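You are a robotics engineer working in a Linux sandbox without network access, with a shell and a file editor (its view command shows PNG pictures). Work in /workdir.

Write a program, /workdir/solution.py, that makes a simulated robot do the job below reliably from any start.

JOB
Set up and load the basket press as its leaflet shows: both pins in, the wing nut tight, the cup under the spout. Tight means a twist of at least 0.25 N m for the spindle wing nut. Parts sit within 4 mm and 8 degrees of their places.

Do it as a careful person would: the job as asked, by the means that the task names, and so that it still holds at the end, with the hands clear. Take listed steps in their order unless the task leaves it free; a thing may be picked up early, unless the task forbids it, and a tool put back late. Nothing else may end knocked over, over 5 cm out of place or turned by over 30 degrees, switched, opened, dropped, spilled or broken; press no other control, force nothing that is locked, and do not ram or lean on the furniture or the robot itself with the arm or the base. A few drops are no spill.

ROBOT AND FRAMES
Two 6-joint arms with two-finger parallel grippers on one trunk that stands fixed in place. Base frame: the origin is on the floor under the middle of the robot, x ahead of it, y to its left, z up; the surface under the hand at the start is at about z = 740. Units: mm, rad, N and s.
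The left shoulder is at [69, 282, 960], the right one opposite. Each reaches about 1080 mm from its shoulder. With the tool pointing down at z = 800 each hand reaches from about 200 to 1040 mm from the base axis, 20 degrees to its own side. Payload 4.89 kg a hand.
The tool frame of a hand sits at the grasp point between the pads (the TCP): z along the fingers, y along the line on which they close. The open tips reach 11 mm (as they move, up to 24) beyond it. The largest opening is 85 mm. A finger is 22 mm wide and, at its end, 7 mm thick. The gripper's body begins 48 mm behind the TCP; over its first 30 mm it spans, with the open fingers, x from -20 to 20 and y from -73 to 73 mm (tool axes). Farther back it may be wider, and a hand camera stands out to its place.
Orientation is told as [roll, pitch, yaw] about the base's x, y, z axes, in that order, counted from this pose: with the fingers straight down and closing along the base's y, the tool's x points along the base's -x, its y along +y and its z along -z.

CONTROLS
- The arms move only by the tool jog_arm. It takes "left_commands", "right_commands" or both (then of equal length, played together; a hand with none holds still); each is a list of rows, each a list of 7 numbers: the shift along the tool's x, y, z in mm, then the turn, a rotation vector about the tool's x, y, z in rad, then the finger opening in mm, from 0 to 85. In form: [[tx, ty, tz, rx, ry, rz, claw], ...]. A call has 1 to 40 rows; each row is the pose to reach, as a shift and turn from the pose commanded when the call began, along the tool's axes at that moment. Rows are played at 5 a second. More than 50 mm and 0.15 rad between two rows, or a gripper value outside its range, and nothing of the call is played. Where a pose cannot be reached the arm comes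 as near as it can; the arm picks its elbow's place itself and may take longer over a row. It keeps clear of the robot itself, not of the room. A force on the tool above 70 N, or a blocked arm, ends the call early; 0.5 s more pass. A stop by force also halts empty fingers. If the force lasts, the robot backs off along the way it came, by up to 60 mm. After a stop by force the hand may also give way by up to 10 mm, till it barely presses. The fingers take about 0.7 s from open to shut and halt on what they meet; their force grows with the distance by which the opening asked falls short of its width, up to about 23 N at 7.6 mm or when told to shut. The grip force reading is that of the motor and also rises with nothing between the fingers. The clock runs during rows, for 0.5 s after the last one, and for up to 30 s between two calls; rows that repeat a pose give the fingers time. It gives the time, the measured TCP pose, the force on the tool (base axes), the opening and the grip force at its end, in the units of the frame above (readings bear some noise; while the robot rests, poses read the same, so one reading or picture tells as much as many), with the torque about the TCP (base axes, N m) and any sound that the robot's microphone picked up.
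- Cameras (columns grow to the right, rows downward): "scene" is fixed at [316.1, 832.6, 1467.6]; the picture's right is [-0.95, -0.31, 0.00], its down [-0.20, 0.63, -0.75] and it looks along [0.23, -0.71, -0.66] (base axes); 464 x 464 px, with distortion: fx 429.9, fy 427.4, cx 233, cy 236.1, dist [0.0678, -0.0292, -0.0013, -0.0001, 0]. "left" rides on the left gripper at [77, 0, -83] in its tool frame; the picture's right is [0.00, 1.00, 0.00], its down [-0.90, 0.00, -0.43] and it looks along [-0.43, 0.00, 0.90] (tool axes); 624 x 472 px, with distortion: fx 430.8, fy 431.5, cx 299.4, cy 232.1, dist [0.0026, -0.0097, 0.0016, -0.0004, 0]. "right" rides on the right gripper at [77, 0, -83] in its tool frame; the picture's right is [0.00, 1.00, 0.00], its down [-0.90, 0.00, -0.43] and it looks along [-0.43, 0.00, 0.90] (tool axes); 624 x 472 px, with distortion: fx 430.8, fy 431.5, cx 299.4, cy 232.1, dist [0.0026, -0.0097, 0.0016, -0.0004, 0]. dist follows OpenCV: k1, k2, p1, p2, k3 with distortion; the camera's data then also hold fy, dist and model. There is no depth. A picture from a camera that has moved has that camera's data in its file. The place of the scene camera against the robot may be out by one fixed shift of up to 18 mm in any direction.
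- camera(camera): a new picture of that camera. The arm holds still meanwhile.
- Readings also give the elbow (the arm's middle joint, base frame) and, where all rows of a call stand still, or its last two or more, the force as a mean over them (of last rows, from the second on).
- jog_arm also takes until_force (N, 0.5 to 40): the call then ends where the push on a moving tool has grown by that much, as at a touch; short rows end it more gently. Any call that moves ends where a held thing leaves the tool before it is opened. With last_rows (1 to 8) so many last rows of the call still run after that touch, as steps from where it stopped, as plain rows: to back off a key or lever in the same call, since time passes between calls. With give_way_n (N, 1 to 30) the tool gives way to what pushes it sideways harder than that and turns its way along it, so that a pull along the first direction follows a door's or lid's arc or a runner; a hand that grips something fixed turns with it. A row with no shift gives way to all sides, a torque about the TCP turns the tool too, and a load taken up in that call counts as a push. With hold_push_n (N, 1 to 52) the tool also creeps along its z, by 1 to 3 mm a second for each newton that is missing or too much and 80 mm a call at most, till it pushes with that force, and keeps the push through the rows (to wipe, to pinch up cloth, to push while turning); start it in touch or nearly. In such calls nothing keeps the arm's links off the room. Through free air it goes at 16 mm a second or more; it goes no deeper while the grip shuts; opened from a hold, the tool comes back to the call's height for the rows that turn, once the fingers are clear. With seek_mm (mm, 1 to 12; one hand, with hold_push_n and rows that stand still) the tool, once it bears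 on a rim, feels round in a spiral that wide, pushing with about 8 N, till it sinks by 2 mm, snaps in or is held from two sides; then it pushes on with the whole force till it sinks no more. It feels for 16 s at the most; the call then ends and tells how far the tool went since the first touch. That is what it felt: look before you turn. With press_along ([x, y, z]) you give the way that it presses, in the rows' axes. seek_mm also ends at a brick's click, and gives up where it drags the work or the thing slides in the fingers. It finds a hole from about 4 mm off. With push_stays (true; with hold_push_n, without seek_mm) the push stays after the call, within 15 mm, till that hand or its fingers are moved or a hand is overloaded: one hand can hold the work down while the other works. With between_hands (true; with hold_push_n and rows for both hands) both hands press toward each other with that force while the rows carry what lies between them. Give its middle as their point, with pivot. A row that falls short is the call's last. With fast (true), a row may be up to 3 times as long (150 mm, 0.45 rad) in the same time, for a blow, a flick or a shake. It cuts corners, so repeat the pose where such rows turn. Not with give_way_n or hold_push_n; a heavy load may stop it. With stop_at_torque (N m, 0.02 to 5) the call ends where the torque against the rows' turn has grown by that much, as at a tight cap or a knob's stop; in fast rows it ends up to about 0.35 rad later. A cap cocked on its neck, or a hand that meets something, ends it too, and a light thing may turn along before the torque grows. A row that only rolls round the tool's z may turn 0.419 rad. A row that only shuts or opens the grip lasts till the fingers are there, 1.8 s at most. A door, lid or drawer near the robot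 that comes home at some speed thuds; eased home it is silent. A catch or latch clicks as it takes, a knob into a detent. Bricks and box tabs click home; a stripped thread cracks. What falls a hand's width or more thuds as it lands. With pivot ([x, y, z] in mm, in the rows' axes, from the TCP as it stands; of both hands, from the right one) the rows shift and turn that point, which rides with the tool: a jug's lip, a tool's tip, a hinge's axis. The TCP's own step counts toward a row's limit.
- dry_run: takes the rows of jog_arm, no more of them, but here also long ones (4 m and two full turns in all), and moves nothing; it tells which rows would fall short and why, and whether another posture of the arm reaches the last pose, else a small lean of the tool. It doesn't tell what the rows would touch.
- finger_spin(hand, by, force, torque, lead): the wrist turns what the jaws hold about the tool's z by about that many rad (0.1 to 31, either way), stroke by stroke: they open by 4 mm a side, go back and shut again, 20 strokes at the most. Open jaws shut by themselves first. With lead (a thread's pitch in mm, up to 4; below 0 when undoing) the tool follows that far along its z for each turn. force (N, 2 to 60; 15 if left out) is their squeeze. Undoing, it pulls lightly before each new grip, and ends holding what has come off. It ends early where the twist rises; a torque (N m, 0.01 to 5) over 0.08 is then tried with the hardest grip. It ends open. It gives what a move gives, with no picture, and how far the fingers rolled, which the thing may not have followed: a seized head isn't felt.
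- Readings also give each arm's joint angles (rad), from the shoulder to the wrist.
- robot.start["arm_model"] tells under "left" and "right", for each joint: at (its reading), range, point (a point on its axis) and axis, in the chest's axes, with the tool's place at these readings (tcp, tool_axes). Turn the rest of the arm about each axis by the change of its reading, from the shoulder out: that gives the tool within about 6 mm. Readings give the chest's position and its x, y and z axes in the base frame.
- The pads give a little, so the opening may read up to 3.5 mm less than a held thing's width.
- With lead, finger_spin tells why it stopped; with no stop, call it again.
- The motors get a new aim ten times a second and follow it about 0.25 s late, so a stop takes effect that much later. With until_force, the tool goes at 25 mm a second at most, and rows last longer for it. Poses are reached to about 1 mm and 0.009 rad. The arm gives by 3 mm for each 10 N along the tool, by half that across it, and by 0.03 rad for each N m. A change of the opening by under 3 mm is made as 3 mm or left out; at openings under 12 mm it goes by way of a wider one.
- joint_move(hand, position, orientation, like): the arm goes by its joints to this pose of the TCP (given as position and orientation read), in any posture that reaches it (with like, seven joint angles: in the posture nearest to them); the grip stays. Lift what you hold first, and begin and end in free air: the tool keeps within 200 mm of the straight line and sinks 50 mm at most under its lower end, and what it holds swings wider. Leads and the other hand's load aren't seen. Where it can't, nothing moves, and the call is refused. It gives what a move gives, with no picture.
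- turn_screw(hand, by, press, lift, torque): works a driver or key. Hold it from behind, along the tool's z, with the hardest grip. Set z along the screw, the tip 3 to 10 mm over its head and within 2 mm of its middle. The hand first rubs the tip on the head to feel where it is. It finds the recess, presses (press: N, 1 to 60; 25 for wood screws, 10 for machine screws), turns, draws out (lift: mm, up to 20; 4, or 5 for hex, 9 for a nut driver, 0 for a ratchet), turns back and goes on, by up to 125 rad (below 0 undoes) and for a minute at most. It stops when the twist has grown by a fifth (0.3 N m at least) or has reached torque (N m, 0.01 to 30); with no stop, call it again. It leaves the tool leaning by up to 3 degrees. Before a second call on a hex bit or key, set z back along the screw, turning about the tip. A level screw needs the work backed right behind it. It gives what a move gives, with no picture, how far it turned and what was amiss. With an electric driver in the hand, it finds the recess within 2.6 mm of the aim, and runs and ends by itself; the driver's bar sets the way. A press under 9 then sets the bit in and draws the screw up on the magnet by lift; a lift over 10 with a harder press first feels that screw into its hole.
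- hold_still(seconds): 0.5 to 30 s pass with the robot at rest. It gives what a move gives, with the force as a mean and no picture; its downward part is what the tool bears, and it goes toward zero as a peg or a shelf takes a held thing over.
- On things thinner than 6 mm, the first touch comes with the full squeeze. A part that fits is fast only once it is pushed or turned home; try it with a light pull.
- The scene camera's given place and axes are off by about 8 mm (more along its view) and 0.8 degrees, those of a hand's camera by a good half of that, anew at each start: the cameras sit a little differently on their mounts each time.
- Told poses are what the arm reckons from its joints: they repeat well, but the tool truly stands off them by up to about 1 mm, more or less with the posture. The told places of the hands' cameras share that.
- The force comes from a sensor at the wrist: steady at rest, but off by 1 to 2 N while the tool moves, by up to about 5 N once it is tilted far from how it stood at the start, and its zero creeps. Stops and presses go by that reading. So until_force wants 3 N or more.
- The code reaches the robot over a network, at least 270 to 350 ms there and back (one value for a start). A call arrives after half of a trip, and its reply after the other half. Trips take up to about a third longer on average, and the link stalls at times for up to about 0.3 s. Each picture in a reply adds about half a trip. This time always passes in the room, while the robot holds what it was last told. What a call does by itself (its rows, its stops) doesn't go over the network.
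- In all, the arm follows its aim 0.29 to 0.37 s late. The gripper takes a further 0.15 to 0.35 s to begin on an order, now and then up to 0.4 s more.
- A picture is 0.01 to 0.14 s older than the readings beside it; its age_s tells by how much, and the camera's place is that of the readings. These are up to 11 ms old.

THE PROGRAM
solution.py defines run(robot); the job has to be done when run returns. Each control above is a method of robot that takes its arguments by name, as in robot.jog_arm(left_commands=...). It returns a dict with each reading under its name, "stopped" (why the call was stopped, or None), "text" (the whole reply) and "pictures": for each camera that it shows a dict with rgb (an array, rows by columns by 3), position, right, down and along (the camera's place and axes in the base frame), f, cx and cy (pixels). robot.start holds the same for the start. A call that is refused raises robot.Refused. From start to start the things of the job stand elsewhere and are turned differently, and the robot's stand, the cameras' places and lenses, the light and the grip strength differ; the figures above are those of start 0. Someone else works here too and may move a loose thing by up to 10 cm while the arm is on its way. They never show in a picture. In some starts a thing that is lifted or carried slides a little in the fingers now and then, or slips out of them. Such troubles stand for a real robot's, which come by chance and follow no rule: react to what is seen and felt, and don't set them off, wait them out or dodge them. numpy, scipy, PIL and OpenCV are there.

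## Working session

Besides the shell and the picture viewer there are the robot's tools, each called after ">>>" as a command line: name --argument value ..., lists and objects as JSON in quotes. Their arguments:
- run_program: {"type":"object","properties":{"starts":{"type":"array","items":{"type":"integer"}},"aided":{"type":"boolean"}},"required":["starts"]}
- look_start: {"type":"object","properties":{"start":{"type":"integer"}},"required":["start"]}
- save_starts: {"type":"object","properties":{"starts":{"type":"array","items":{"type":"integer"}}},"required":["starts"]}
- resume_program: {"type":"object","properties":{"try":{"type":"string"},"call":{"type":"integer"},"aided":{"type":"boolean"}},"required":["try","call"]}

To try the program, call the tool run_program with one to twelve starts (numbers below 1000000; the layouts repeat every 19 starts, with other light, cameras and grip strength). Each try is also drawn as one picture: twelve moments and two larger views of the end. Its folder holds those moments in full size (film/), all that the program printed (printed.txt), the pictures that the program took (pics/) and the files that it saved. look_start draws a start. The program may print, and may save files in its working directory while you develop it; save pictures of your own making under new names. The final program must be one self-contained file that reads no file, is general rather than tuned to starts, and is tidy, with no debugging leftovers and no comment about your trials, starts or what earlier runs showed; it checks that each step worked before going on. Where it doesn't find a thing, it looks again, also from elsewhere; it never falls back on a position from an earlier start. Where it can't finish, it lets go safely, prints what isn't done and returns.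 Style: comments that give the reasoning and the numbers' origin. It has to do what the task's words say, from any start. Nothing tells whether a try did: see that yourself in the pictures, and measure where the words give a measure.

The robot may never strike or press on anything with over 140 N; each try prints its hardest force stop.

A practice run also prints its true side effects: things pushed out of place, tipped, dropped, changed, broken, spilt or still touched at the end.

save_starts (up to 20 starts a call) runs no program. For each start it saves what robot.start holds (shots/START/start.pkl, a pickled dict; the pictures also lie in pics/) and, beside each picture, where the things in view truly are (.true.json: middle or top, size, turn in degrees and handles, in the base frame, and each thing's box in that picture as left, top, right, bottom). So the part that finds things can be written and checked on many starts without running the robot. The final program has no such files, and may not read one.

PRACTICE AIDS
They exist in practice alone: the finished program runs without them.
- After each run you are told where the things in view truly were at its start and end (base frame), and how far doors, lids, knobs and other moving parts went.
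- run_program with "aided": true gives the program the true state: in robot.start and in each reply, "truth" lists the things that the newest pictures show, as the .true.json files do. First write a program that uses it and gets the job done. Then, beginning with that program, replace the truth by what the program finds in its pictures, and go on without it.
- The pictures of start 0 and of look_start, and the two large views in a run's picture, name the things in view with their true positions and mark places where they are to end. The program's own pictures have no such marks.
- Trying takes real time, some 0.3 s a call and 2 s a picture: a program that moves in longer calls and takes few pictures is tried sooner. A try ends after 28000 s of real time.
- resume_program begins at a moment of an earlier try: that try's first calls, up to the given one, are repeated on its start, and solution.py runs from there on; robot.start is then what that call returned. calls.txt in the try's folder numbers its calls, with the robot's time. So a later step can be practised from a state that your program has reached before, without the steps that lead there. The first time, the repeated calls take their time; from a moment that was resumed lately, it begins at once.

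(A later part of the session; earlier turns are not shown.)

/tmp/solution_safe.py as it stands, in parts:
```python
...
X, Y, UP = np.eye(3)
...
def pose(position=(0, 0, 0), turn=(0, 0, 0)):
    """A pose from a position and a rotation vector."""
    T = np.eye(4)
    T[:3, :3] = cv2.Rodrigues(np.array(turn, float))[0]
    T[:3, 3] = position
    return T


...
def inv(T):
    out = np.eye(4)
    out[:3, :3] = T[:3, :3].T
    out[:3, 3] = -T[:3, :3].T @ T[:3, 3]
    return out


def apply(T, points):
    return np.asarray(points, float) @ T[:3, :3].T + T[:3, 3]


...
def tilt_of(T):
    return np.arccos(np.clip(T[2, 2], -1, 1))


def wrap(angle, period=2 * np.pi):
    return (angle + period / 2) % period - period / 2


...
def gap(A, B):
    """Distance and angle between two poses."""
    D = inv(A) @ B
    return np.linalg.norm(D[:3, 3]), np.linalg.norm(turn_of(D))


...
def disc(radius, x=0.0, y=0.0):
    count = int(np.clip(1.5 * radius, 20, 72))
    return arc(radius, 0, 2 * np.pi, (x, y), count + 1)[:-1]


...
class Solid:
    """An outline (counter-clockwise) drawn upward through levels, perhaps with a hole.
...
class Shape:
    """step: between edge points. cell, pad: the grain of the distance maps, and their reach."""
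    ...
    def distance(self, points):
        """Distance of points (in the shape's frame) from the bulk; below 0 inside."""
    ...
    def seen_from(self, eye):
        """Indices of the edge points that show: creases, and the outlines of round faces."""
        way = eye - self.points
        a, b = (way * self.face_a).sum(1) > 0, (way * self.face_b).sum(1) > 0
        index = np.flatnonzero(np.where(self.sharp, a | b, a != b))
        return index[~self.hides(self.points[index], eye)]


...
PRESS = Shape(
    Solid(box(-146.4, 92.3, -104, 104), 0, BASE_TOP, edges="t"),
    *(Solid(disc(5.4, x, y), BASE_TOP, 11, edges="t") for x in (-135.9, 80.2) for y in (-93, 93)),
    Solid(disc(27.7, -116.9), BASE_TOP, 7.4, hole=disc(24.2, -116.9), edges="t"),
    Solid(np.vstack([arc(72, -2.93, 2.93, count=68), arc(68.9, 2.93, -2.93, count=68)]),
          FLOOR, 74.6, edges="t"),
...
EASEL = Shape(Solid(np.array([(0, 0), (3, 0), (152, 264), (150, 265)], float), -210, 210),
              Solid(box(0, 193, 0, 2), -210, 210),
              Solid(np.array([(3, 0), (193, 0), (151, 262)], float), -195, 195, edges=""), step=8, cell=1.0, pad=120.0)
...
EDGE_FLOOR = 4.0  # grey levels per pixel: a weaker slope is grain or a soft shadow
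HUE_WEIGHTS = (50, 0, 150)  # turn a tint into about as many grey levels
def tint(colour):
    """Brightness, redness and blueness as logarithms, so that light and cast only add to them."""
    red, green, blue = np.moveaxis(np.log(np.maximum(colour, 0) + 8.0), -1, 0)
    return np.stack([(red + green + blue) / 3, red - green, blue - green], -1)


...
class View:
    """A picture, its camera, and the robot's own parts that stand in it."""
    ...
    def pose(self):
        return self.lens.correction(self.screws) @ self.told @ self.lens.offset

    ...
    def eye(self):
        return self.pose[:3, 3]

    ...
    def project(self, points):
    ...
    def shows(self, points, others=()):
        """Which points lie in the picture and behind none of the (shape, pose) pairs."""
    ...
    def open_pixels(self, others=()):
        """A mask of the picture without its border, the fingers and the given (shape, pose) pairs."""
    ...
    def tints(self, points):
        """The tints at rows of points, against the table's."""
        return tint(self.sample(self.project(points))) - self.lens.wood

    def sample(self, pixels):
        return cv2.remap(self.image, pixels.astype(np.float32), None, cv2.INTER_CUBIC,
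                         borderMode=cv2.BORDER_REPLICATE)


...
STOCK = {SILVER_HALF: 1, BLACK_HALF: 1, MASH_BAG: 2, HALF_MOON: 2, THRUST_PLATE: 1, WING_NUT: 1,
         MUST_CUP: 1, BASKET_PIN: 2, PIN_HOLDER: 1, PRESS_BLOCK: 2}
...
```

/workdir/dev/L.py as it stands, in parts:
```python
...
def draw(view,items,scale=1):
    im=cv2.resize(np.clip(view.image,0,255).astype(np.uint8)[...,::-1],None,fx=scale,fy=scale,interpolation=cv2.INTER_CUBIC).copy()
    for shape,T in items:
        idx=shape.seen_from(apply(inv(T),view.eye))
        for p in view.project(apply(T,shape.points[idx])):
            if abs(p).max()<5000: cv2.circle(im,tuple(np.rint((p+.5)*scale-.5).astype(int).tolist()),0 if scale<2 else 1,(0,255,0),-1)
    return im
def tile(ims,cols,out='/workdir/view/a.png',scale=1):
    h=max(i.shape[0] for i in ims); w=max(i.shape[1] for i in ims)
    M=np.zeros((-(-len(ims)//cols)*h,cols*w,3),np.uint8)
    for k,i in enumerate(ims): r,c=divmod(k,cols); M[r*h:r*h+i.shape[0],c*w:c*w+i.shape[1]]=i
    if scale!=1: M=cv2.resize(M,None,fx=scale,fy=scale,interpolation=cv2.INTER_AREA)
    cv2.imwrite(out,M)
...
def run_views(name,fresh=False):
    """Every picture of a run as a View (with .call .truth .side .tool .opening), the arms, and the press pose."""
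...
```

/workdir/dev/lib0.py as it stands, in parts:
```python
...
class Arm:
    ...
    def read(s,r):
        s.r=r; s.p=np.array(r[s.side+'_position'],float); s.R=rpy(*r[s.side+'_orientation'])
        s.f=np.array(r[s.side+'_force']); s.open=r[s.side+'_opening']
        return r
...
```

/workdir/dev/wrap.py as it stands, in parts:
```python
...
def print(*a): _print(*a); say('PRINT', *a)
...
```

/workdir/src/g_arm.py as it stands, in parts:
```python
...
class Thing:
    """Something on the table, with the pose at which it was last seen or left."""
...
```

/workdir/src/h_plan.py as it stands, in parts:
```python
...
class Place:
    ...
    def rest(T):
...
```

View /workdir/view/a.png

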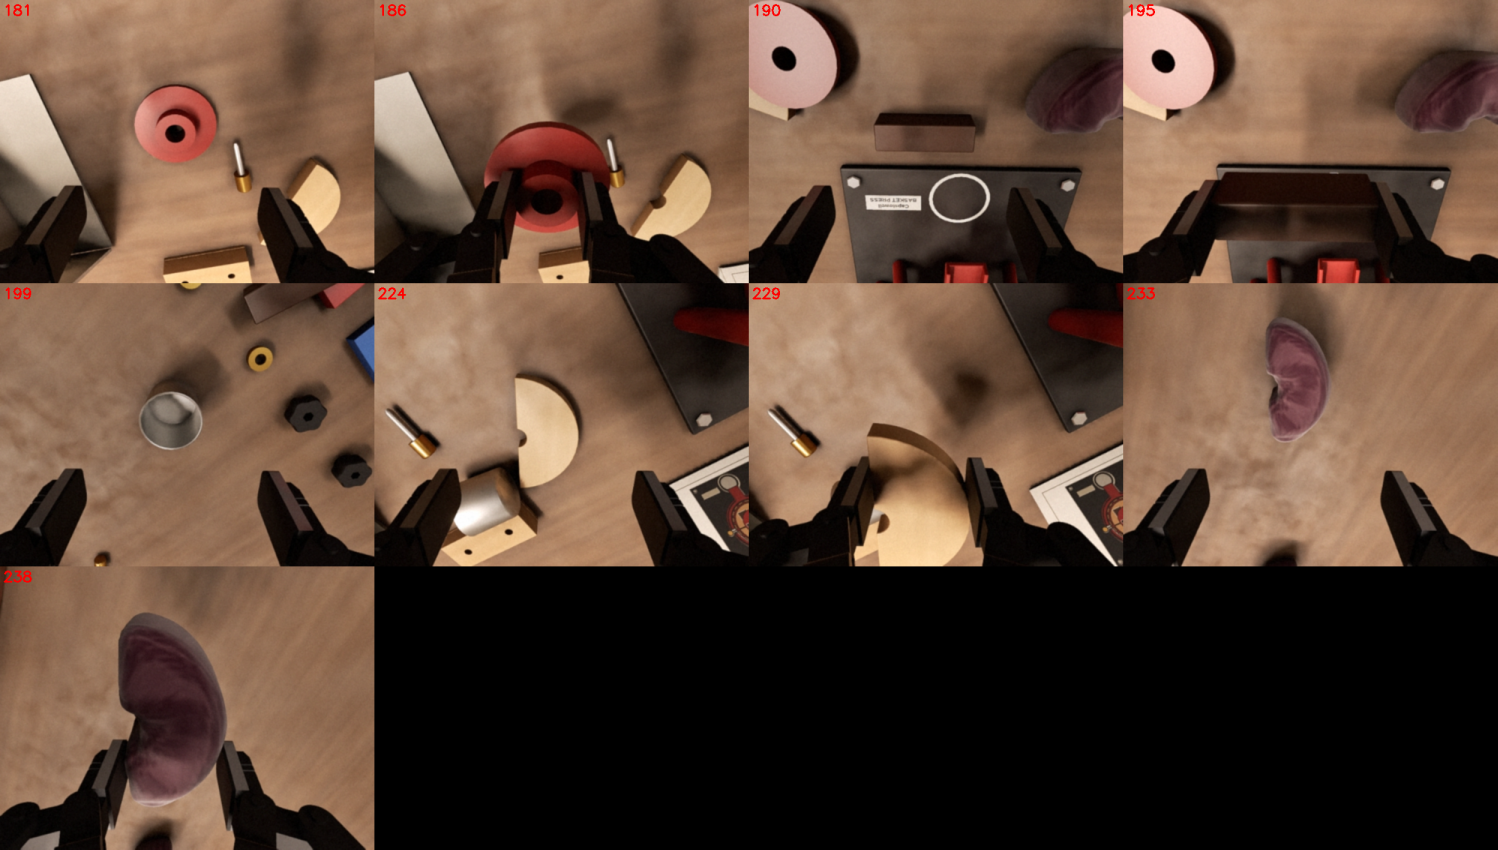

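```bash
cd /workdir && cat > dev/cases.py <<'EOF'
exec(open('/workdir/dev/L.py').read())
KINDS=list(STOCK)
def load_cases():
    for d in sorted(glob.glob('/workdir/runs/027_start*')):
        f=d+'/cases.pkl'
        if not os.path.exists(f): continue
        V,arms,P,s=run_views(os.path.basename(d)); by={v.call:v for v in V}
        for c in pickle.load(open(f,'rb')):
            S=c['state']
            for a,(l,m) in zip(arms.values(),S['lens']): vars(a.lens).update(l)
            c['run']=os.path.basename(d); c['K']=KINDS[c['kind']]; c['survey']=V[:22]
            c['P']=[(by[a],by[b]) for a,b in c['pairs']]; c['C']=[by[a] for a in c['close']]
            c['things']=[Thing(PRESS if k=='P' else EASEL if k=='E' else KINDS[k].shape,T,None if isinstance(k,str) else KINDS[k],m) for k,T,m,p in S['things']]
            c['mid']=np.array(c['truth']['centre'],float); c['table']=S['table']
            yield c
def crop(im,view,p,r=60,size=180):
    u=np.rint(view.project(p[None])[0]).astype(int); im=cv2.copyMakeBorder(im,400,400,400,400,0); u=np.clip(u,-300,900)+400
    return cv2.resize(im[u[1]-r:u[1]+r,u[0]-r:u[0]+r],(size,size),interpolation=cv2.INTER_AREA)
def bgr(v): return np.clip(v.image,0,255).astype(np.uint8)[...,::-1].copy()
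EOF
cat > /tmp/a2.py <<'EOF'
exec(open('/workdir/dev/cases.py').read())
ims=[]
for n,c in enumerate(load_cases()):
    print(n,c['run'],c['K'].name,c['mid'],c['truth']['tilt'],'dist',np.linalg.norm((c['mid']-c['spot'])[:2]).round(),len(c['P']),len(c['C']),[ (round(gap(a.pose,b.pose)[0],2),round(gap(a.pose,b.pose)[1]*430,1)) for a,b in c['P']])
    if c['C']:
        im=crop(bgr(c['C'][0]),c['C'][0],c['mid'],120,220); cv2.putText(im,str(n),(5,20),0,0.7,(0,255,255),2); ims.append(im)
tile(ims,7)
EOF
python /tmp/a2.py
```

```text
0 027_start0 half-moon board [366.  -7. 747.] 0 dist 49.0 1 3 [(np.float64(2.12), np.float64(2.2))]
1 027_start0 cup [193. 153. 763.] 89 dist 220.0 1 3 [(np.float64(1.5), np.float64(2.3))]
2 027_start11 pin [ 615. -167.  747.] 90 dist 31.0 4 3 [(np.float64(1.91), np.float64(2.7)), (np.float64(1.31), np.float64(1.5)), (np.float64(1.22), np.float64(1.2)), (np.float64(1.72), np.float64(2.4))]
3 027_start11 wing nut [515. 245. 752.] 0 dist 100.0 4 3 [(np.float64(2.32), np.float64(2.0)), (np.float64(1.31), np.float64(2.5)), (np.float64(2.15), np.float64(3.1)), (np.float64(1.24), np.float64(2.5))]
4 027_start11 half-moon board [902. 361. 747.] 180 dist 50.0 4 3 [(np.float64(2.23), np.float64(3.9)), (np.float64(0.94), np.float64(2.6)), (np.float64(2.49), np.float64(3.5)), (np.float64(1.96), np.float64(1.5))]
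5 027_start11 thrust plate [ 870. -235.  777.] 0 dist 12.0 4 3 [(np.float64(1.82), np.float64(2.9)), (np.float64(2.13), np.float64(2.5)), (np.float64(0.24), np.float64(2.6)), (np.float64(0.43), np.float64(1.9))]
6 027_start11 cup [ 630. -171.  761.] 0 dist 7.0 1 3 [(np.float64(0.13), np.float64(2.7))]
7 027_start11 half-moon board [585. -85. 747.] 180 dist 61.0 4 3 [(np.float64(1.11), np.float64(2.2)), (np.float64(2.23), np.float64(1.8)), (np.float64(0.42), np.float64(1.6)), (np.float64(0.61), np.float64(3.5))]
8 027_start11 mash bag [666. 174. 772.] 19 dist 9.0 4 3 [(np.float64(2.24), np.float64(2.9)), (np.float64(1.88), np.float64(0.6)), (np.float64(1.51), np.float64(2.0)), (np.float64(1.41), np.float64(1.4))]
9 027_start13 press block [613. 289. 753.] 0 dist 7.0 4 3 [(np.float64(0.9), np.float64(2.3)), (np.float64(1.02), np.float64(2.3)), (np.float64(1.35), np.float64(2.2)), (np.float64(0.57), np.float64(1.5))]
10 027_start13 pin [584.  -7. 757.] 69 dist 136.0 4 3 [(np.float64(1.88), np.float64(3.5)), (np.float64(2.42), np.float64(3.7)), (np.float64(1.41), np.float64(1.6)), (np.float64(0.94), np.float64(1.9))]
11 027_start13 press block [595. 523. 753.] 180 dist 98.0 2 3 [(np.float64(1.4), np.float64(3.0)), (np.float64(1.01), np.float64(3.1))]
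12 027_start13 cup [ 826. -121.  763.] 87 dist 62.0 4 3 [(np.float64(2.84), np.float64(3.8)), (np.float64(0.58), np.float64(1.2)), (np.float64(0.73), np.float64(1.5)), (np.float64(1.38), np.float64(2.7))]
13 027_start13 half-moon board [627. 541. 761.] 38 dist 22.0 2 3 [(np.float64(1.04), np.float64(2.0)), (np.float64(0.8), np.float64(2.6))]
14 027_start13 black-hooped half [782. -22. 786.] 65 dist 53.0 4 3 [(np.float64(1.22), np.float64(0.8)), (np.float64(0.83), np.float64(1.6)), (np.float64(1.28), np.float64(1.1)), (np.float64(0.88), np.float64(2.0))]
15 027_start16 pin [669. 519. 747.] 90 dist 57.0 2 3 [(np.float64(1.59), np.float64(2.9)), (np.float64(1.39), np.float64(3.0))]
16 027_start16 press block [686. 174. 760.] 12 dist 83.0 4 3 [(np.float64(1.48), np.float64(2.1)), (np.float64(0.98), np.float64(0.9)), (np.float64(2.18), np.float64(2.4)), (np.float64(1.87), np.float64(1.7))]
17 027_start3 pin [399. -44. 768.] 56 dist 2.0 2 3 [(np.float64(0.75), np.float64(1.2)), (np.float64(1.01), np.float64(2.2))]
18 027_start3 press block [547. 626. 763.] 15 dist 123.0 3 3 [(np.float64(1.15), np.float64(2.0)), (np.float64(2.08), np.float64(2.1)), (np.float64(0.39), np.float64(3.0))]
19 027_start3 half-moon board [401. -62. 747.] 0 dist 15.0 3 3 [(np.float64(1.24), np.float64(3.2)), (np.float64(1.23), np.float64(2.1)), (np.float64(2.4), np.float64(0.8))]
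20 027_start3 cup [ 675. -170.  763.] 87 dist 60.0 3 3 [(np.float64(0.56), np.float64(1.9)), (np.float64(1.68), np.float64(0.6)), (np.float64(4.32), np.float64(3.0))]
21 027_start4 wing nut [ 729. -166.  753.] 90 dist 61.0 1 3 [(np.float64(1.31), np.float64(1.5))]
22 027_start4 half-moon board [635. 268. 747.] 0 dist 21.0 3 3 [(np.float64(1.08), np.float64(1.5)), (np.float64(1.13), np.float64(1.3)), (np.float64(2.59), np.float64(2.4))]
23 027_start4 mash bag [ 463. -142.  764.] 90 dist 43.0 4 3 [(np.float64(2.31), np.float64(2.7)), (np.float64(0.38), np.float64(1.2)), (np.float64(0.81), np.float64(1.4)), (np.float64(0.45), np.float64(0.6))]
24 027_start4 black-hooped half [ 762. -139.  790.] 49 dist 30.0 3 3 [(np.float64(2.45), np.float64(2.1)), (np.float64(3.06), np.float64(3.1)), (np.float64(0.82), np.float64(3.0))]
25 027_start6 press block [604. 169. 751.] 90 dist 58.0 4 3 [(np.float64(1.45), np.float64(4.1)), (np.float64(0.85), np.float64(3.4)), (np.float64(2.38), np.float64(1.1)), (np.float64(2.0), np.float64(4.2))]
26 027_start6 half-moon board [406. 136. 799.] 0 dist 2.0 1 3 [(np.float64(2.14), np.float64(2.0))]
27 027_start6 thrust plate [531. -87. 761.] 4 dist 7.0 3 3 [(np.float64(1.06), np.float64(2.1)), (np.float64(1.21), np.float64(4.0)), (np.float64(1.51), np.float64(3.5))]
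28 027_start6 press block [505.  62. 761.] 180 dist 102.0 4 3 [(np.float64(1.12), np.float64(3.1)), (np.float64(1.36), np.float64(1.5)), (np.float64(3.32), np.float64(1.6)), (np.float64(2.17), np.float64(1.5))]
29 027_start6 black-hooped half [412.  64. 774.] 90 dist 74.0 4 3 [(np.float64(1.39), np.float64(2.8)), (np.float64(1.29), np.float64(3.0)), (np.float64(2.42), np.float64(1.9)), (np.float64(1.55), np.float64(2.2))]
30 027_start9 half-moon board [544. 391. 747.] 180 dist 48.0 4 3 [(np.float64(1.77), np.float64(2.2)), (np.float64(2.2), np.float64(2.2)), (np.float64(1.65), np.float64(2.9)), (np.float64(2.0), np.float64(1.1))]
31 027_start9 thrust plate [595. 423. 761.] 18 dist 17.0 4 3 [(np.float64(1.05), np.float64(1.2)), (np.float64(2.25), np.float64(3.7)), (np.float64(0.97), np.float64(2.6)), (np.float64(0.61), np.float64(1.8))]
32 027_start9 press block [587. 521. 751.] 90 dist 146.0 2 3 [(np.float64(0.85), np.float64(2.6)), (np.float64(0.78), np.float64(3.6))]
33 027_start9 half-moon board [496. -66. 747.] 0 dist 59.0 4 3 [(np.float64(1.29), np.float64(1.5)), (np.float64(1.27), np.float64(2.3)), (np.float64(1.2), np.float64(2.3)), (np.float64(1.5), np.float64(2.5))]
```

View /workdir/view/a.png

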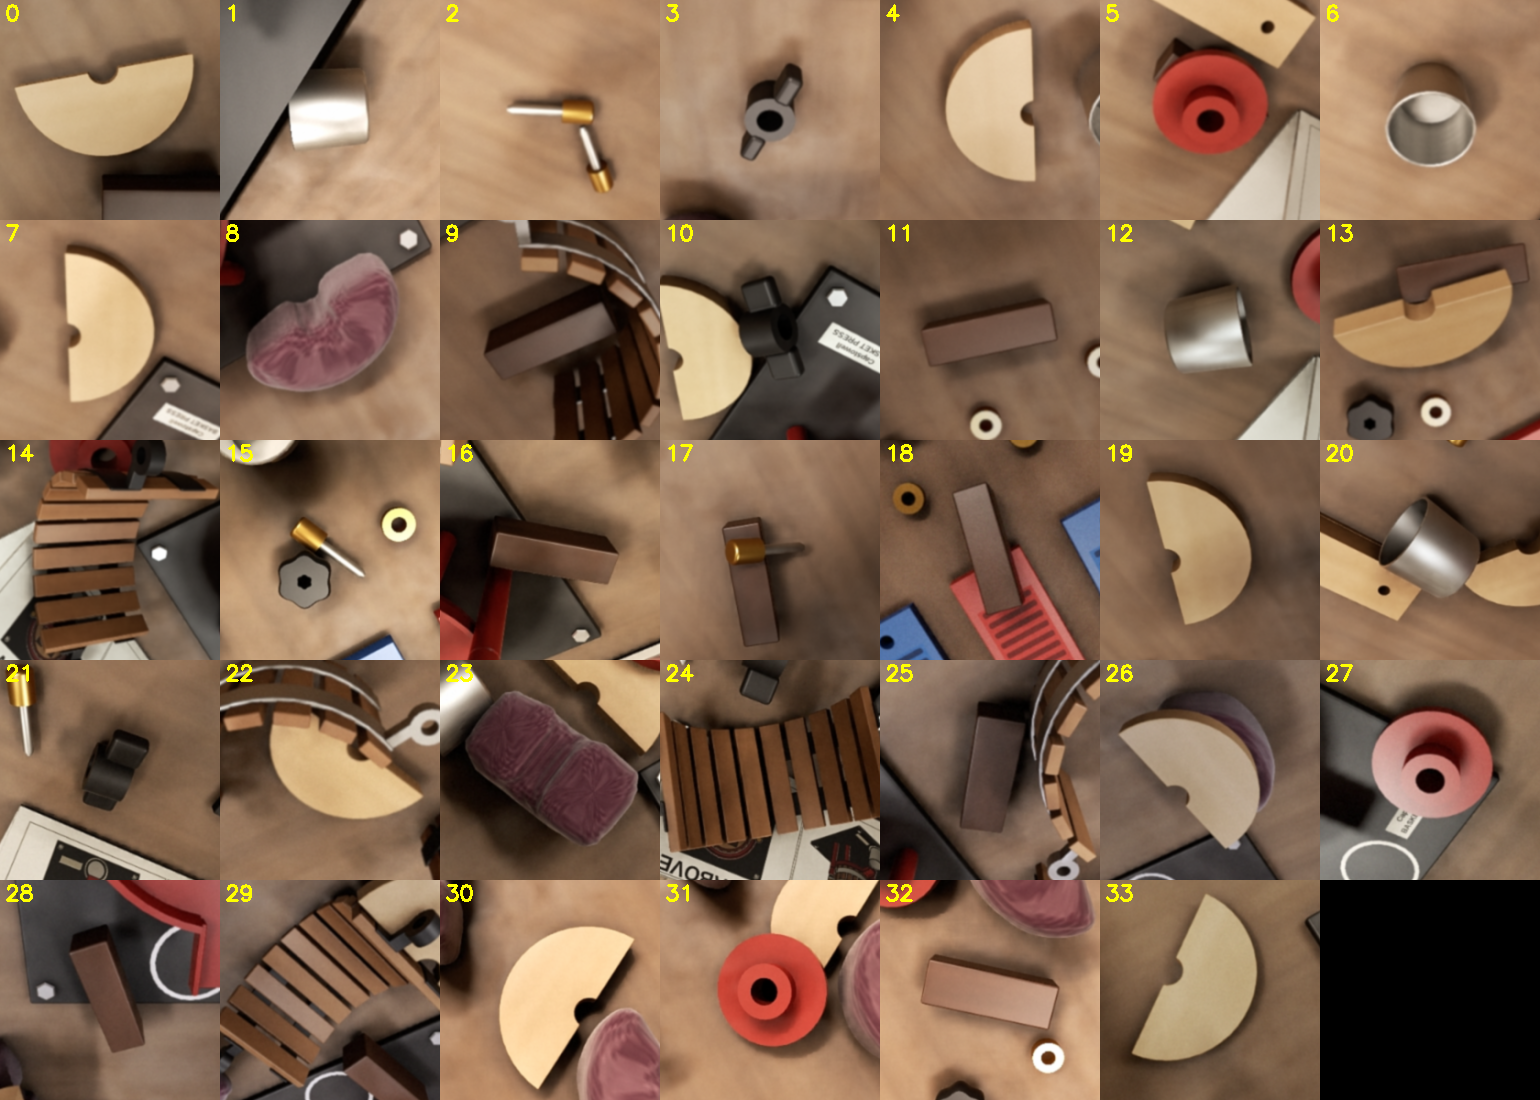

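```bash
cd /workdir && sed -i "s/            c\['mid'\]=/            if 'nut' in c['truth']['name']: c['K']=WING_NUT\n            c['mid']=/" dev/cases.py && cat > /tmp/a3.py <<'EOF'
exec(open('/workdir/dev/cases.py').read())
def rays(view):
    u=np.dstack(np.meshgrid(*map(np.arange,view.size))).astype(np.float32)
    K=np.array([[view.focal[0],0,view.centre[0]],[0,view.focal[1],view.centre[1]],[0,0,1]])
    xy=cv2.undistortPoints(u.reshape(-1,1,2),K,view.bend).reshape(u.shape)
    return np.dstack([xy,np.ones(xy.shape[:2])])@view.pose[:3,:3].T
ims=[]
want=[int(a) for a in sys.argv[1:]]
for n,c in enumerate(load_cases()):
    if n not in want: continue
    old,new=min(c['P'],key=lambda p:np.linalg.norm(p[1].project(c['mid'][None])[0]-p[1].centre))
    r=rays(new); pts=new.eye+r*((c['table']+10-new.eye[2])/np.minimum(r[...,2:],-0.05))
    ref=old.sample(old.project(pts))
    d=tint(new.image)-tint(ref); print(n,np.median(d.reshape(-1,3),0))
    d=d-np.median(d.reshape(-1,3),0)
    D=np.clip(np.abs(d)*(400,1200,1200),0,255).astype(np.uint8)
    a=bgr(new); cv2.circle(a,tuple(np.rint(new.project(c['mid'][None])[0]).astype(int).tolist()),40,(0,255,0),1)
    ims+=[np.clip(ref,0,255).astype(np.uint8)[...,::-1],a,D]
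tile(ims,3,scale=0.8)
EOF
python /tmp/a3.py 2 10 16 28
```

```text
2 [ 0.04 -0.   -0.  ]
10 [ 0.05 -0.    0.  ]
16 [-0.07  0.   -0.  ]
28 [-0.02  0.   -0.  ]
```

View /workdir/view/a.png

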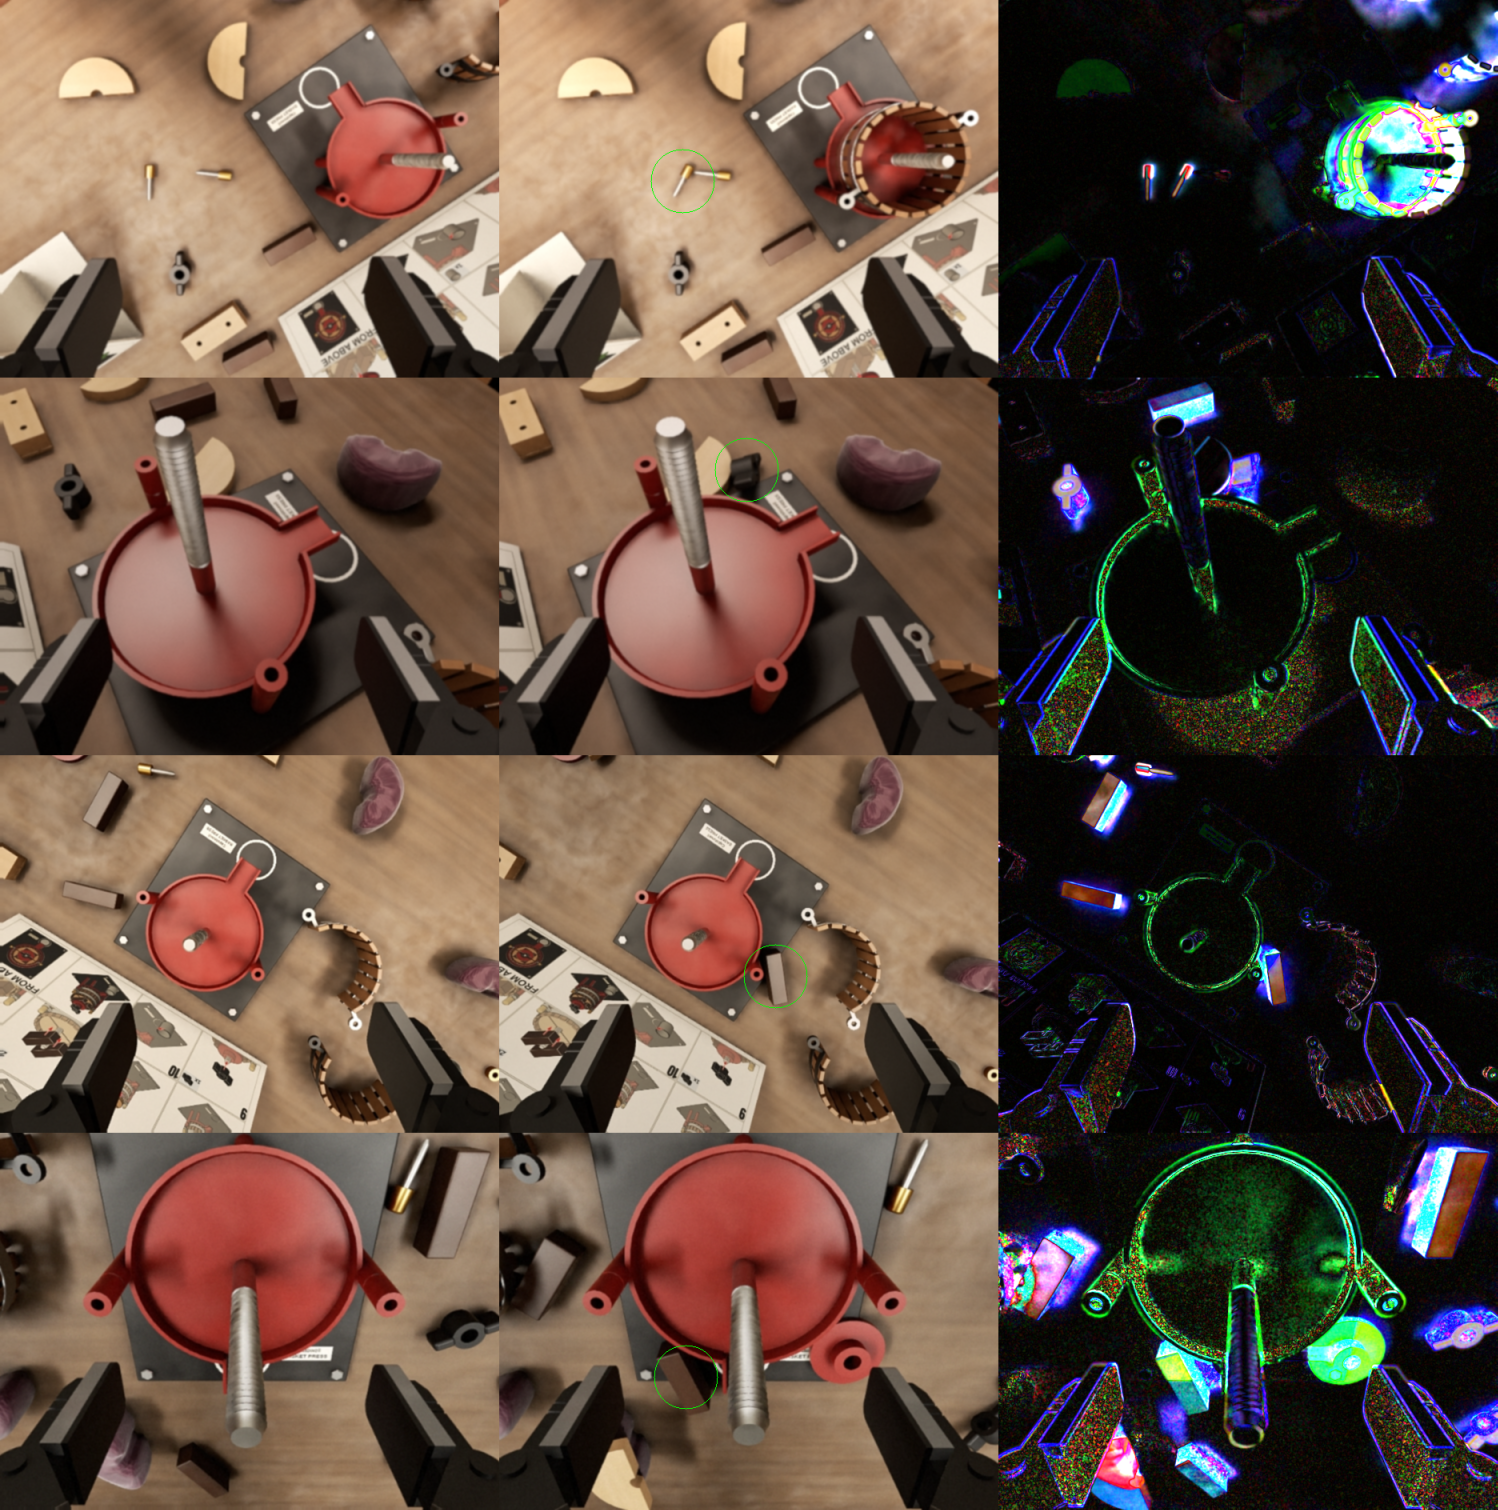

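```bash
cd /workdir && cat > dev/n1.py <<'EOF'
BINS = 8
SPHERE = Rotation.random(400, 0).apply(UP)

@functools.lru_cache(maxsize=None)
def sketches(shape):
    """For each direction of SPHERE, 40 of the edge points that show from there."""
    seen = (shape.seen_from(shape.middle + 300 * way) for way in SPHERE)
    return np.array([index[np.linspace(0, len(index) - 1, 40).astype(int)] for index in seen])


def rays(view, pixels):
    camera = np.array([[view.focal[0], 0, view.centre[0]], [0, view.focal[1], view.centre[1]], [0, 0, 1]])
    xy = cv2.undistortPoints(pixels.reshape(-1, 1, 2).astype(np.float32), camera, view.bend).reshape(pixels.shape)
    return np.insert(xy, 2, 1, -1) @ view.pose[:3, :3].T


def on_plane(view, pixels, z):
    way = rays(view, pixels)
    return view.eye + way * ((z - view.eye[2]) / np.minimum(way[..., 2], -0.05))[..., None]


def changes(view, old, table, moved_things):
    pixels = np.dstack(np.meshgrid(*map(np.arange, view.size)))
    before, now = (cv2.GaussianBlur(tint(image), (0, 0), 1) for image in (old.sample(old.project(on_plane(view, pixels, table + 20))), view.image))
    now = now - np.median(now - before, (0, 1))
    square = np.ones((5, 5), np.uint8)
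    excess = now - np.clip(now, cv2.erode(before, square), cv2.dilate(before, square))
    news = np.clip(np.linalg.norm(excess / (0.3, 0.06, 0.06), axis=2) - 0.3, 0, 1).astype(np.float32)
    news = cv2.dilate(news, square)
    gone, come = moved_things
    news = np.where(view.open_pixels(gone), news, np.maximum(news, 0.7))
    news = np.where(view.open_pixels(come), news, 0.2 * news)
    return (news * view.open_pixels()).astype(np.float32)


class Outlines:
    def __init__(self, view, shape):
        self.view, self.mask = view, view.open_pixels()
        colour = tint(view.image) * HUE_WEIGHTS if shape.by_hue else view.image
        colour = cv2.GaussianBlur(colour.astype(np.float32), (0, 0), 1.5 if shape.by_hue else 0.5)
        x, y = (cv2.Sobel(colour, -1, *order) for order in ((1, 0), (0, 1)))
        edge = cv2.Canny(x.astype(np.int16), y.astype(np.int16), 8 * 0.4 * EDGE_FLOOR, 8 * 0.8 * EDGE_FLOOR, L2gradient=True) > 0
        heading = np.arctan2(-2 * (x * y).sum(2), (y * y - x * x).sum(2)) / 2
        self.edge = edge & (self.mask > 0)
        if view.news is not None:
            self.edge &= view.news > 0.1
        self.maps = np.dstack([cv2.distanceTransform(1 - np.uint8(self.edge & (np.abs(wrap(heading - k * np.pi / BINS, np.pi)) < 0.3)), cv2.DIST_L2, 3)
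                               for k in range(BINS)])

    def hits(self, shape, poses, width):
        view = self.view
        local = (inv(view.pose) @ poses).astype(np.float32)
        middle = local[:, :3, :3] @ shape.middle + local[:, :3, 3]
        index = sketches(shape)[(-np.einsum("nij,ni->nj", local[:, :3, :3], middle) @ SPHERE.T).argmax(1)]
        turns = poses[:, :3, :3].transpose(0, 2, 1)
        points = shape.points[index] @ turns + poses[:, None, :3, 3]
        pixels = view.project(points)
        along = view.project(points + shape.along[index] @ turns) - pixels
        bins = np.rint(np.arctan2(along[..., 1], along[..., 0]) * BINS / np.pi).astype(int) % BINS
        u, v = np.moveaxis(np.clip(np.rint(pixels).astype(int), 0, view.size - 1), -1, 0)
        seen = self.mask[v, u]
        miss = self.maps[v, u, bins] * middle[:, 2:] / view.focal[0]
        hit = seen / (1 + (miss / width) ** 2)
        if view.news is not None:
            hit = hit * view.news[v, u] ** 0.5
        return hit.sum(1), seen.sum(1)


def colour_fit(kind, poses, views, masks):
    spots, middle, scatter = kind.patches[0]
    points = (spots - 5 * UP) @ poses[:, :3, :3].transpose(0, 2, 1) + poses[:, None, :3, 3]
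    total, count = 0.03, 0.1
    for view, mask in zip(views, masks):
        seen = cv2.remap(mask, view.project(points).astype(np.float32), None, cv2.INTER_NEAREST)
        misfit = (((view.tints(points) - middle) / (np.array(scatter) * (1.5, 1, 1))) ** 2).sum(2)
        total, count = total + (seen / (1 + misfit / 12) ** 2).mean(1), count + seen.mean(1)
    return total / count


def nearness(points, table, bulk):
    least = points[:, 2] - table
    for shape, T in bulk:
        near = np.linalg.norm(points - apply(T, shape.middle), axis=1) < shape.radius + 40
        if near.any():
            least[near] = np.minimum(least[near], shape.distance(apply(inv(T), points[near])))
    return least


def seeds_of(outlines, table, bulk, rng):
    seeds = []
    for o in outlines:
        v, u = np.nonzero(o.edge)
        keep = rng.random(len(u)) < o.view.news[v, u] ** 2 * (np.linalg.norm(o.view.eye[2] - table) / 490) ** 2
        pixels = np.repeat(np.c_[u, v][keep], 8, 0)
        if len(pixels):
            points = on_plane(o.view, pixels, table + rng.uniform(0, 190, len(pixels)))
            d = nearness(points, table, bulk)
            points = points[(d > 0) & (d < 25)]
            seeds.append(points[o.view.shows(points, bulk)])
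    return np.vstack(seeds) if seeds else np.zeros((0, 3))


def compose(turns, middles, shape):
    poses = np.tile(np.eye(4), (len(middles), 1, 1))
    poses[:, :3, :3] = turns
    poses[:, :3, 3] = middles - turns @ shape.middle
    return poses


def climb(kind, outlines, seeds, table, rng, count=16000):
    shape = kind.shape
    views, masks = [o.view for o in outlines], [o.mask for o in outlines]
    size = shape.radius

    def scores(turns, middles, width):
        poses = compose(turns, middles, shape)
        hit, seen = np.sum([o.hits(shape, poses, width) for o in outlines], 0)
        sunk = np.maximum(0, table - (turns[:, 2] @ shape.corners[::len(shape.corners) // 40 + 1].T).min(1) - poses[:, 2, 3])
        return hit / (seen + 20) * colour_fit(kind, poses, views, masks) ** 0.5 / (1 + (sunk / (2 * width)) ** 2)

    rests = np.array([rest.pose[:3, :3] for rest in kind.rests])
    lean = rng.normal(size=(count, 3)) * (1, 1, 0) * rng.choice([0.0, 0.2, 0.7], (count, 1))
    turns = (Rotation.from_rotvec(lean) * Rotation.from_euler("z", rng.uniform(0, 2 * np.pi, (count, 1)))).as_matrix() @ rests[rng.integers(len(rests), size=count)]
    middles = seeds[rng.integers(len(seeds), size=count)] + rng.normal(size=(count, 3)) * size * (0.3, 0.3, 0.1)
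    low = (turns[:, 2] @ (shape.corners - shape.middle).T).min(1)
    middles[:, 2] = np.maximum(middles[:, 2] + rng.normal(size=count) * 4, table - low)
    value = scores(turns, middles, 0.12 * size)
    for keep, share in ((240, 0.12), (160, 0.1), (100, 0.08), (60, 0.06), (40, 0.045), (30, 0.03), (20, 0.02)):
        best = np.argsort(-value)[:keep]
        tries = 5000 // keep
        wobble = rng.normal(size=(keep, tries, 6)) * share * rng.uniform(0.3, 1.2, (keep, tries, 1))
        wobble[:, 0] = 0
        T = (Rotation.from_rotvec(wobble[..., 3:].reshape(-1, 3) * 1.7).as_matrix() @ np.repeat(turns[best], tries, 0))
        M = (middles[best, None] + wobble[..., :3] * size).reshape(-1, 3)
        value = scores(T, M, max(0.7 * share * size, 1.0)).reshape(keep, tries)
        pick = value.argmax(1) + tries * np.arange(keep)
        turns, middles, value = T[pick], M[pick], value.max(1)
    order = np.argsort(-value)
    return value[order], compose(turns[order], middles[order], shape)
EOF
cat > /tmp/a4.py <<'EOF'
exec(open('/workdir/dev/cases.py').read()); exec(open('/workdir/dev/n1.py').read())
View.news=None
want=[int(a) for a in sys.argv[1:]]; ims=[]
for n,c in enumerate(load_cases()):
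    if want and n not in want: continue
    t0=time.time(); K=c['K']; rng=np.random.default_rng(0)
    now={i:t for i,t in zip(c['ids'],c['things'])}
    gone=[(KINDS[k].shape,T) for k,T,i in c['first'] if i not in now or gap(now[i].pose,T)[0]>5]
    come=[(now[i].shape,now[i].pose) for k,T,i in c['first'] if i in now and gap(now[i].pose,T)[0]>5 and now[i].margin<10]
    # earlier drops have no true pose here: mask them by a ball
    BALL=lambda r: Shape(Solid(disc(r),-r*.5,r*.5,edges=''),cell=3)
    come+=[(BALL(t.shape.radius),pose(t.middle)) for t in c['things'] if t.margin>10]
    bulk=[(t.shape,t.pose) for t in c['things'] if t.margin<10]
    for old,new in c['P']: new.news=changes(new,old,c['table'],(gone,come))
    O=[Outlines(new,K.shape) for old,new in c['P']]
    S=seeds_of(O,c['table'],bulk,rng)
    t1=time.time()
    val,poses=climb(K,O,S,c['table'],rng)
    mids=np.array([apply(T,K.shape.middle) for T in poses]); err=np.linalg.norm(mids-c['mid'],axis=1)
    print(n,K.name,len(O),'seeds',len(S),'near %.2f'%(np.linalg.norm(S-c['mid'],axis=1)<K.shape.radius+10).mean(),'val',val[:1],'err',err[:1],'tilt',round(np.degrees(tilt_of(poses[0]))),c['truth']['tilt'],'best',err.min().round(1),'%.1f %.1f'%(t1-t0,time.time()-t1),flush=True)
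    if want:
        o=min(O,key=lambda o:np.linalg.norm(o.view.project(c['mid'][None])[0]-o.view.centre))
        a=draw(o.view,[(K.shape,poses[0])]); e=np.uint8(o.view.news[...,None]*(90,0,0)+o.edge[...,None]*o.view.news[...,None]*(160,255,255))
        ims+=[a,e]
if want: tile(ims,4,scale=0.65)
EOF
python /tmp/a4.py
```

```text
0 half-moon board 1 seeds 1714 near 0.34 val [0.43] err [3.63] tilt 3 0 best 3.6 0.2 0.5
1 cup 1 seeds 1703 near 0.20 val [0.35] err [9.6] tilt 90 89 best 2.0 0.2 0.5
2 pin 4 seeds 7080 near 0.10 val [0.34] err [1.58] tilt 90 90 best 1.6 0.8 1.4
3 wing nut 4 seeds 6140 near 0.17 val [0.4] err [1.19] tilt 4 0 best 0.5 0.8 1.5
4 half-moon board 4 seeds 6418 near 0.31 val [0.56] err [1.48] tilt 2 180 best 1.5 0.8 1.4
5 thrust plate 4 seeds 9040 near 0.35 val [0.58] err [0.64] tilt 1 0 best 0.2 0.9 1.5
6 cup 1 seeds 792 near 0.04 val [0.19] err [128.78] tilt 83 0 best 16.1 0.2 0.4
7 half-moon board 4 seeds 9451 near 0.18 val [0.51] err [1.06] tilt 1 180 best 1.1 1.1 1.4
8 mash bag 4 seeds 8497 near 0.26 val [0.46] err [0.85] tilt 19 19 best 0.8 1.2 1.4
9 press block 4 seeds 4564 near 0.43 val [0.5] err [0.39] tilt 1 0 best 0.2 0.5 1.3
10 wing nut 4 seeds 3982 near 0.45 val [0.26] err [2.31] tilt 75 69 best 0.3 0.6 1.3
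11 press block 2 seeds 1162 near 0.37 val [0.53] err [30.8] tilt 100 180 best 1.3 0.3 0.7
12 cup 4 seeds 13770 near 0.14 val [0.42] err [0.74] tilt 88 87 best 0.2 0.8 1.4
13 half-moon board 2 seeds 2071 near 0.29 val [0.24] err [0.81] tilt 38 38 best 0.8 0.4 0.7
14 black-hooped half 4 seeds 22273 near 0.49 val [0.41] err [1.74] tilt 68 65 best 1.7 1.1 3.6
15 pin 2 seeds 612 near 0.54 val [0.36] err [26.73] tilt 163 90 best 4.0 0.3 0.7
16 press block 4 seeds 6163 near 0.17 val [0.42] err [552.49] tilt 91 12 best 395.5 0.7 1.5
17 pin 2 seeds 4295 near 0.16 val [0.25] err [364.79] tilt 144 56 best 22.8 0.4 0.7
18 press block 3 seeds 7914 near 0.10 val [0.46] err [1.85] tilt 17 15 best 0.9 0.6 1.1
19 half-moon board 3 seeds 8947 near 0.07 val [0.36] err [2.78] tilt 2 0 best 2.8 0.7 1.1
20 cup 3 seeds 12896 near 0.11 val [0.34] err [5.59] tilt 95 87 best 1.1 0.8 1.1
21 wing nut 1 seeds 755 near 0.08 val [0.18] err [21.45] tilt 26 90 best 12.0 0.1 0.4
22 half-moon board 3 seeds 8334 near 0.19 val [0.49] err [2.15] tilt 3 0 best 2.1 0.5 1.1
23 mash bag 4 seeds 7529 near 0.24 val [0.4] err [2.31] tilt 89 90 best 0.6 0.9 1.4
24 black-hooped half 3 seeds 5801 near 0.53 val [0.38] err [24.53] tilt 53 49 best 16.7 0.8 1.3
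25 press block 4 seeds 7363 near 0.27 val [0.41] err [1.75] tilt 87 90 best 1.8 0.6 1.4
26 half-moon board 1 seeds 811 near 0.18 val [0.43] err [29.66] tilt 43 0 best 4.0 0.2 0.4
27 thrust plate 3 seeds 5588 near 0.34 val [0.6] err [1.03] tilt 5 4 best 0.6 0.6 1.1
28 press block 4 seeds 7830 near 0.19 val [0.42] err [0.74] tilt 1 180 best 0.3 0.9 1.4
29 black-hooped half 4 seeds 17374 near 0.25 val [0.33] err [4.64] tilt 84 90 best 4.6 1.1 1.8
30 half-moon board 4 seeds 7640 near 0.44 val [0.53] err [0.6] tilt 1 180 best 0.6 0.7 1.6
31 thrust plate 4 seeds 5052 near 0.28 val [0.34] err [1.2] tilt 17 18 best 0.4 0.8 1.7
32 press block 2 seeds 5235 near 0.12 val [0.49] err [40.95] tilt 57 90 best 3.8 0.4 0.8
33 half-moon board 4 seeds 9646 near 0.23 val [0.45] err [0.84] tilt 1 0 best 0.8 1.0 1.5
```

```bash
cd /workdir && python /tmp/a4.py 6 15 16 17 21 24
```

```text
6 cup 1 seeds 792 near 0.04 val [0.19] err [128.78] tilt 83 0 best 16.1 0.3 0.5
15 pin 2 seeds 612 near 0.54 val [0.36] err [26.73] tilt 163 90 best 4.0 0.3 0.8
16 press block 4 seeds 6163 near 0.17 val [0.42] err [552.49] tilt 91 12 best 395.5 0.7 1.5
17 pin 2 seeds 4295 near 0.16 val [0.25] err [364.79] tilt 144 56 best 22.8 0.4 0.7
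21 wing nut 1 seeds 755 near 0.08 val [0.18] err [21.45] tilt 26 90 best 12.0 0.1 0.5
24 black-hooped half 3 seeds 5801 near 0.53 val [0.38] err [24.53] tilt 53 49 best 16.7 0.9 3.6
```

View /workdir/view/a.png

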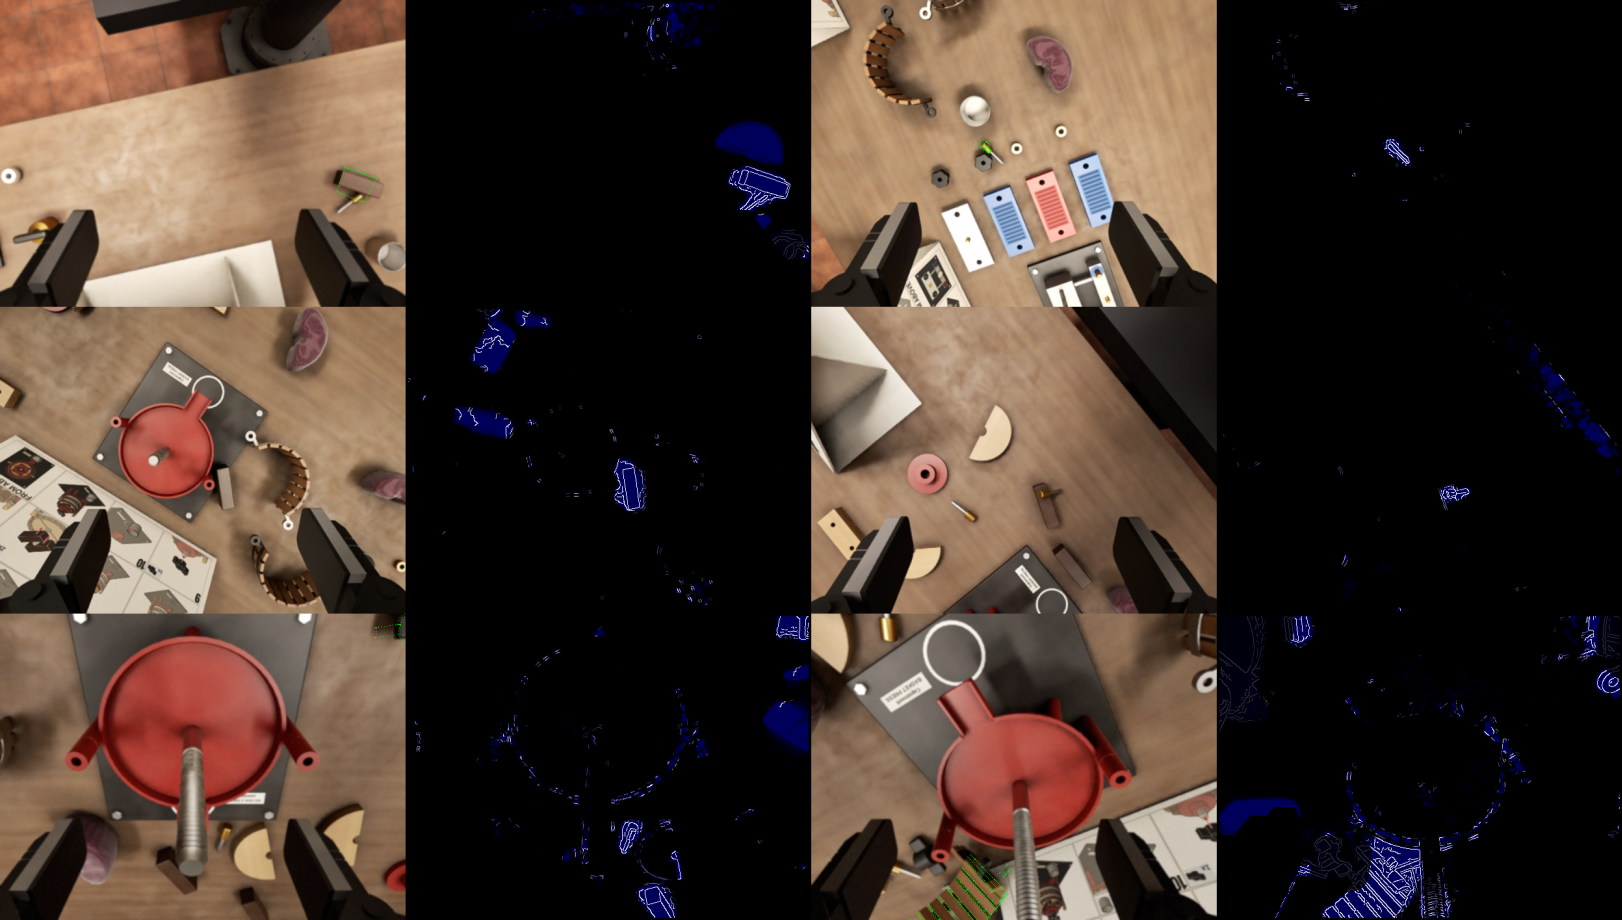

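```bash
cd /workdir && git -C /workdir status >/dev/null 2>&1; mv src/j_job.py src/k_job.py; mv src/i_bench.py src/j_bench.py; mv src/h_plan.py src/i_plan.py; mv src/g_arm.py src/h_arm.py; mv src/f_body.py src/g_body.py; cat dev/ed.py; grep -l "src/[f-j]_" dev/*.py
```

```text
def sub(p,a,b,n=1):
    p=p if '/' in p else [f for f in __import__('glob').glob(f'/workdir/src/{p}_*.py')][0]
    s=open(p).read(); assert a in s,(p,a); open(p,'w').write(s.replace(a,b,n))
def span(p,a,z,b):
    """replace from the start of a up to (not including) z"""
    p=p if '/' in p else [f for f in __import__('glob').glob(f'/workdir/src/{p}_*.py')][0]
    s=open(p).read(); i=s.index(a); j=s.index(z,i+1) if z else len(s); open(p,'w').write(s[:i]+b+s[j:])
```

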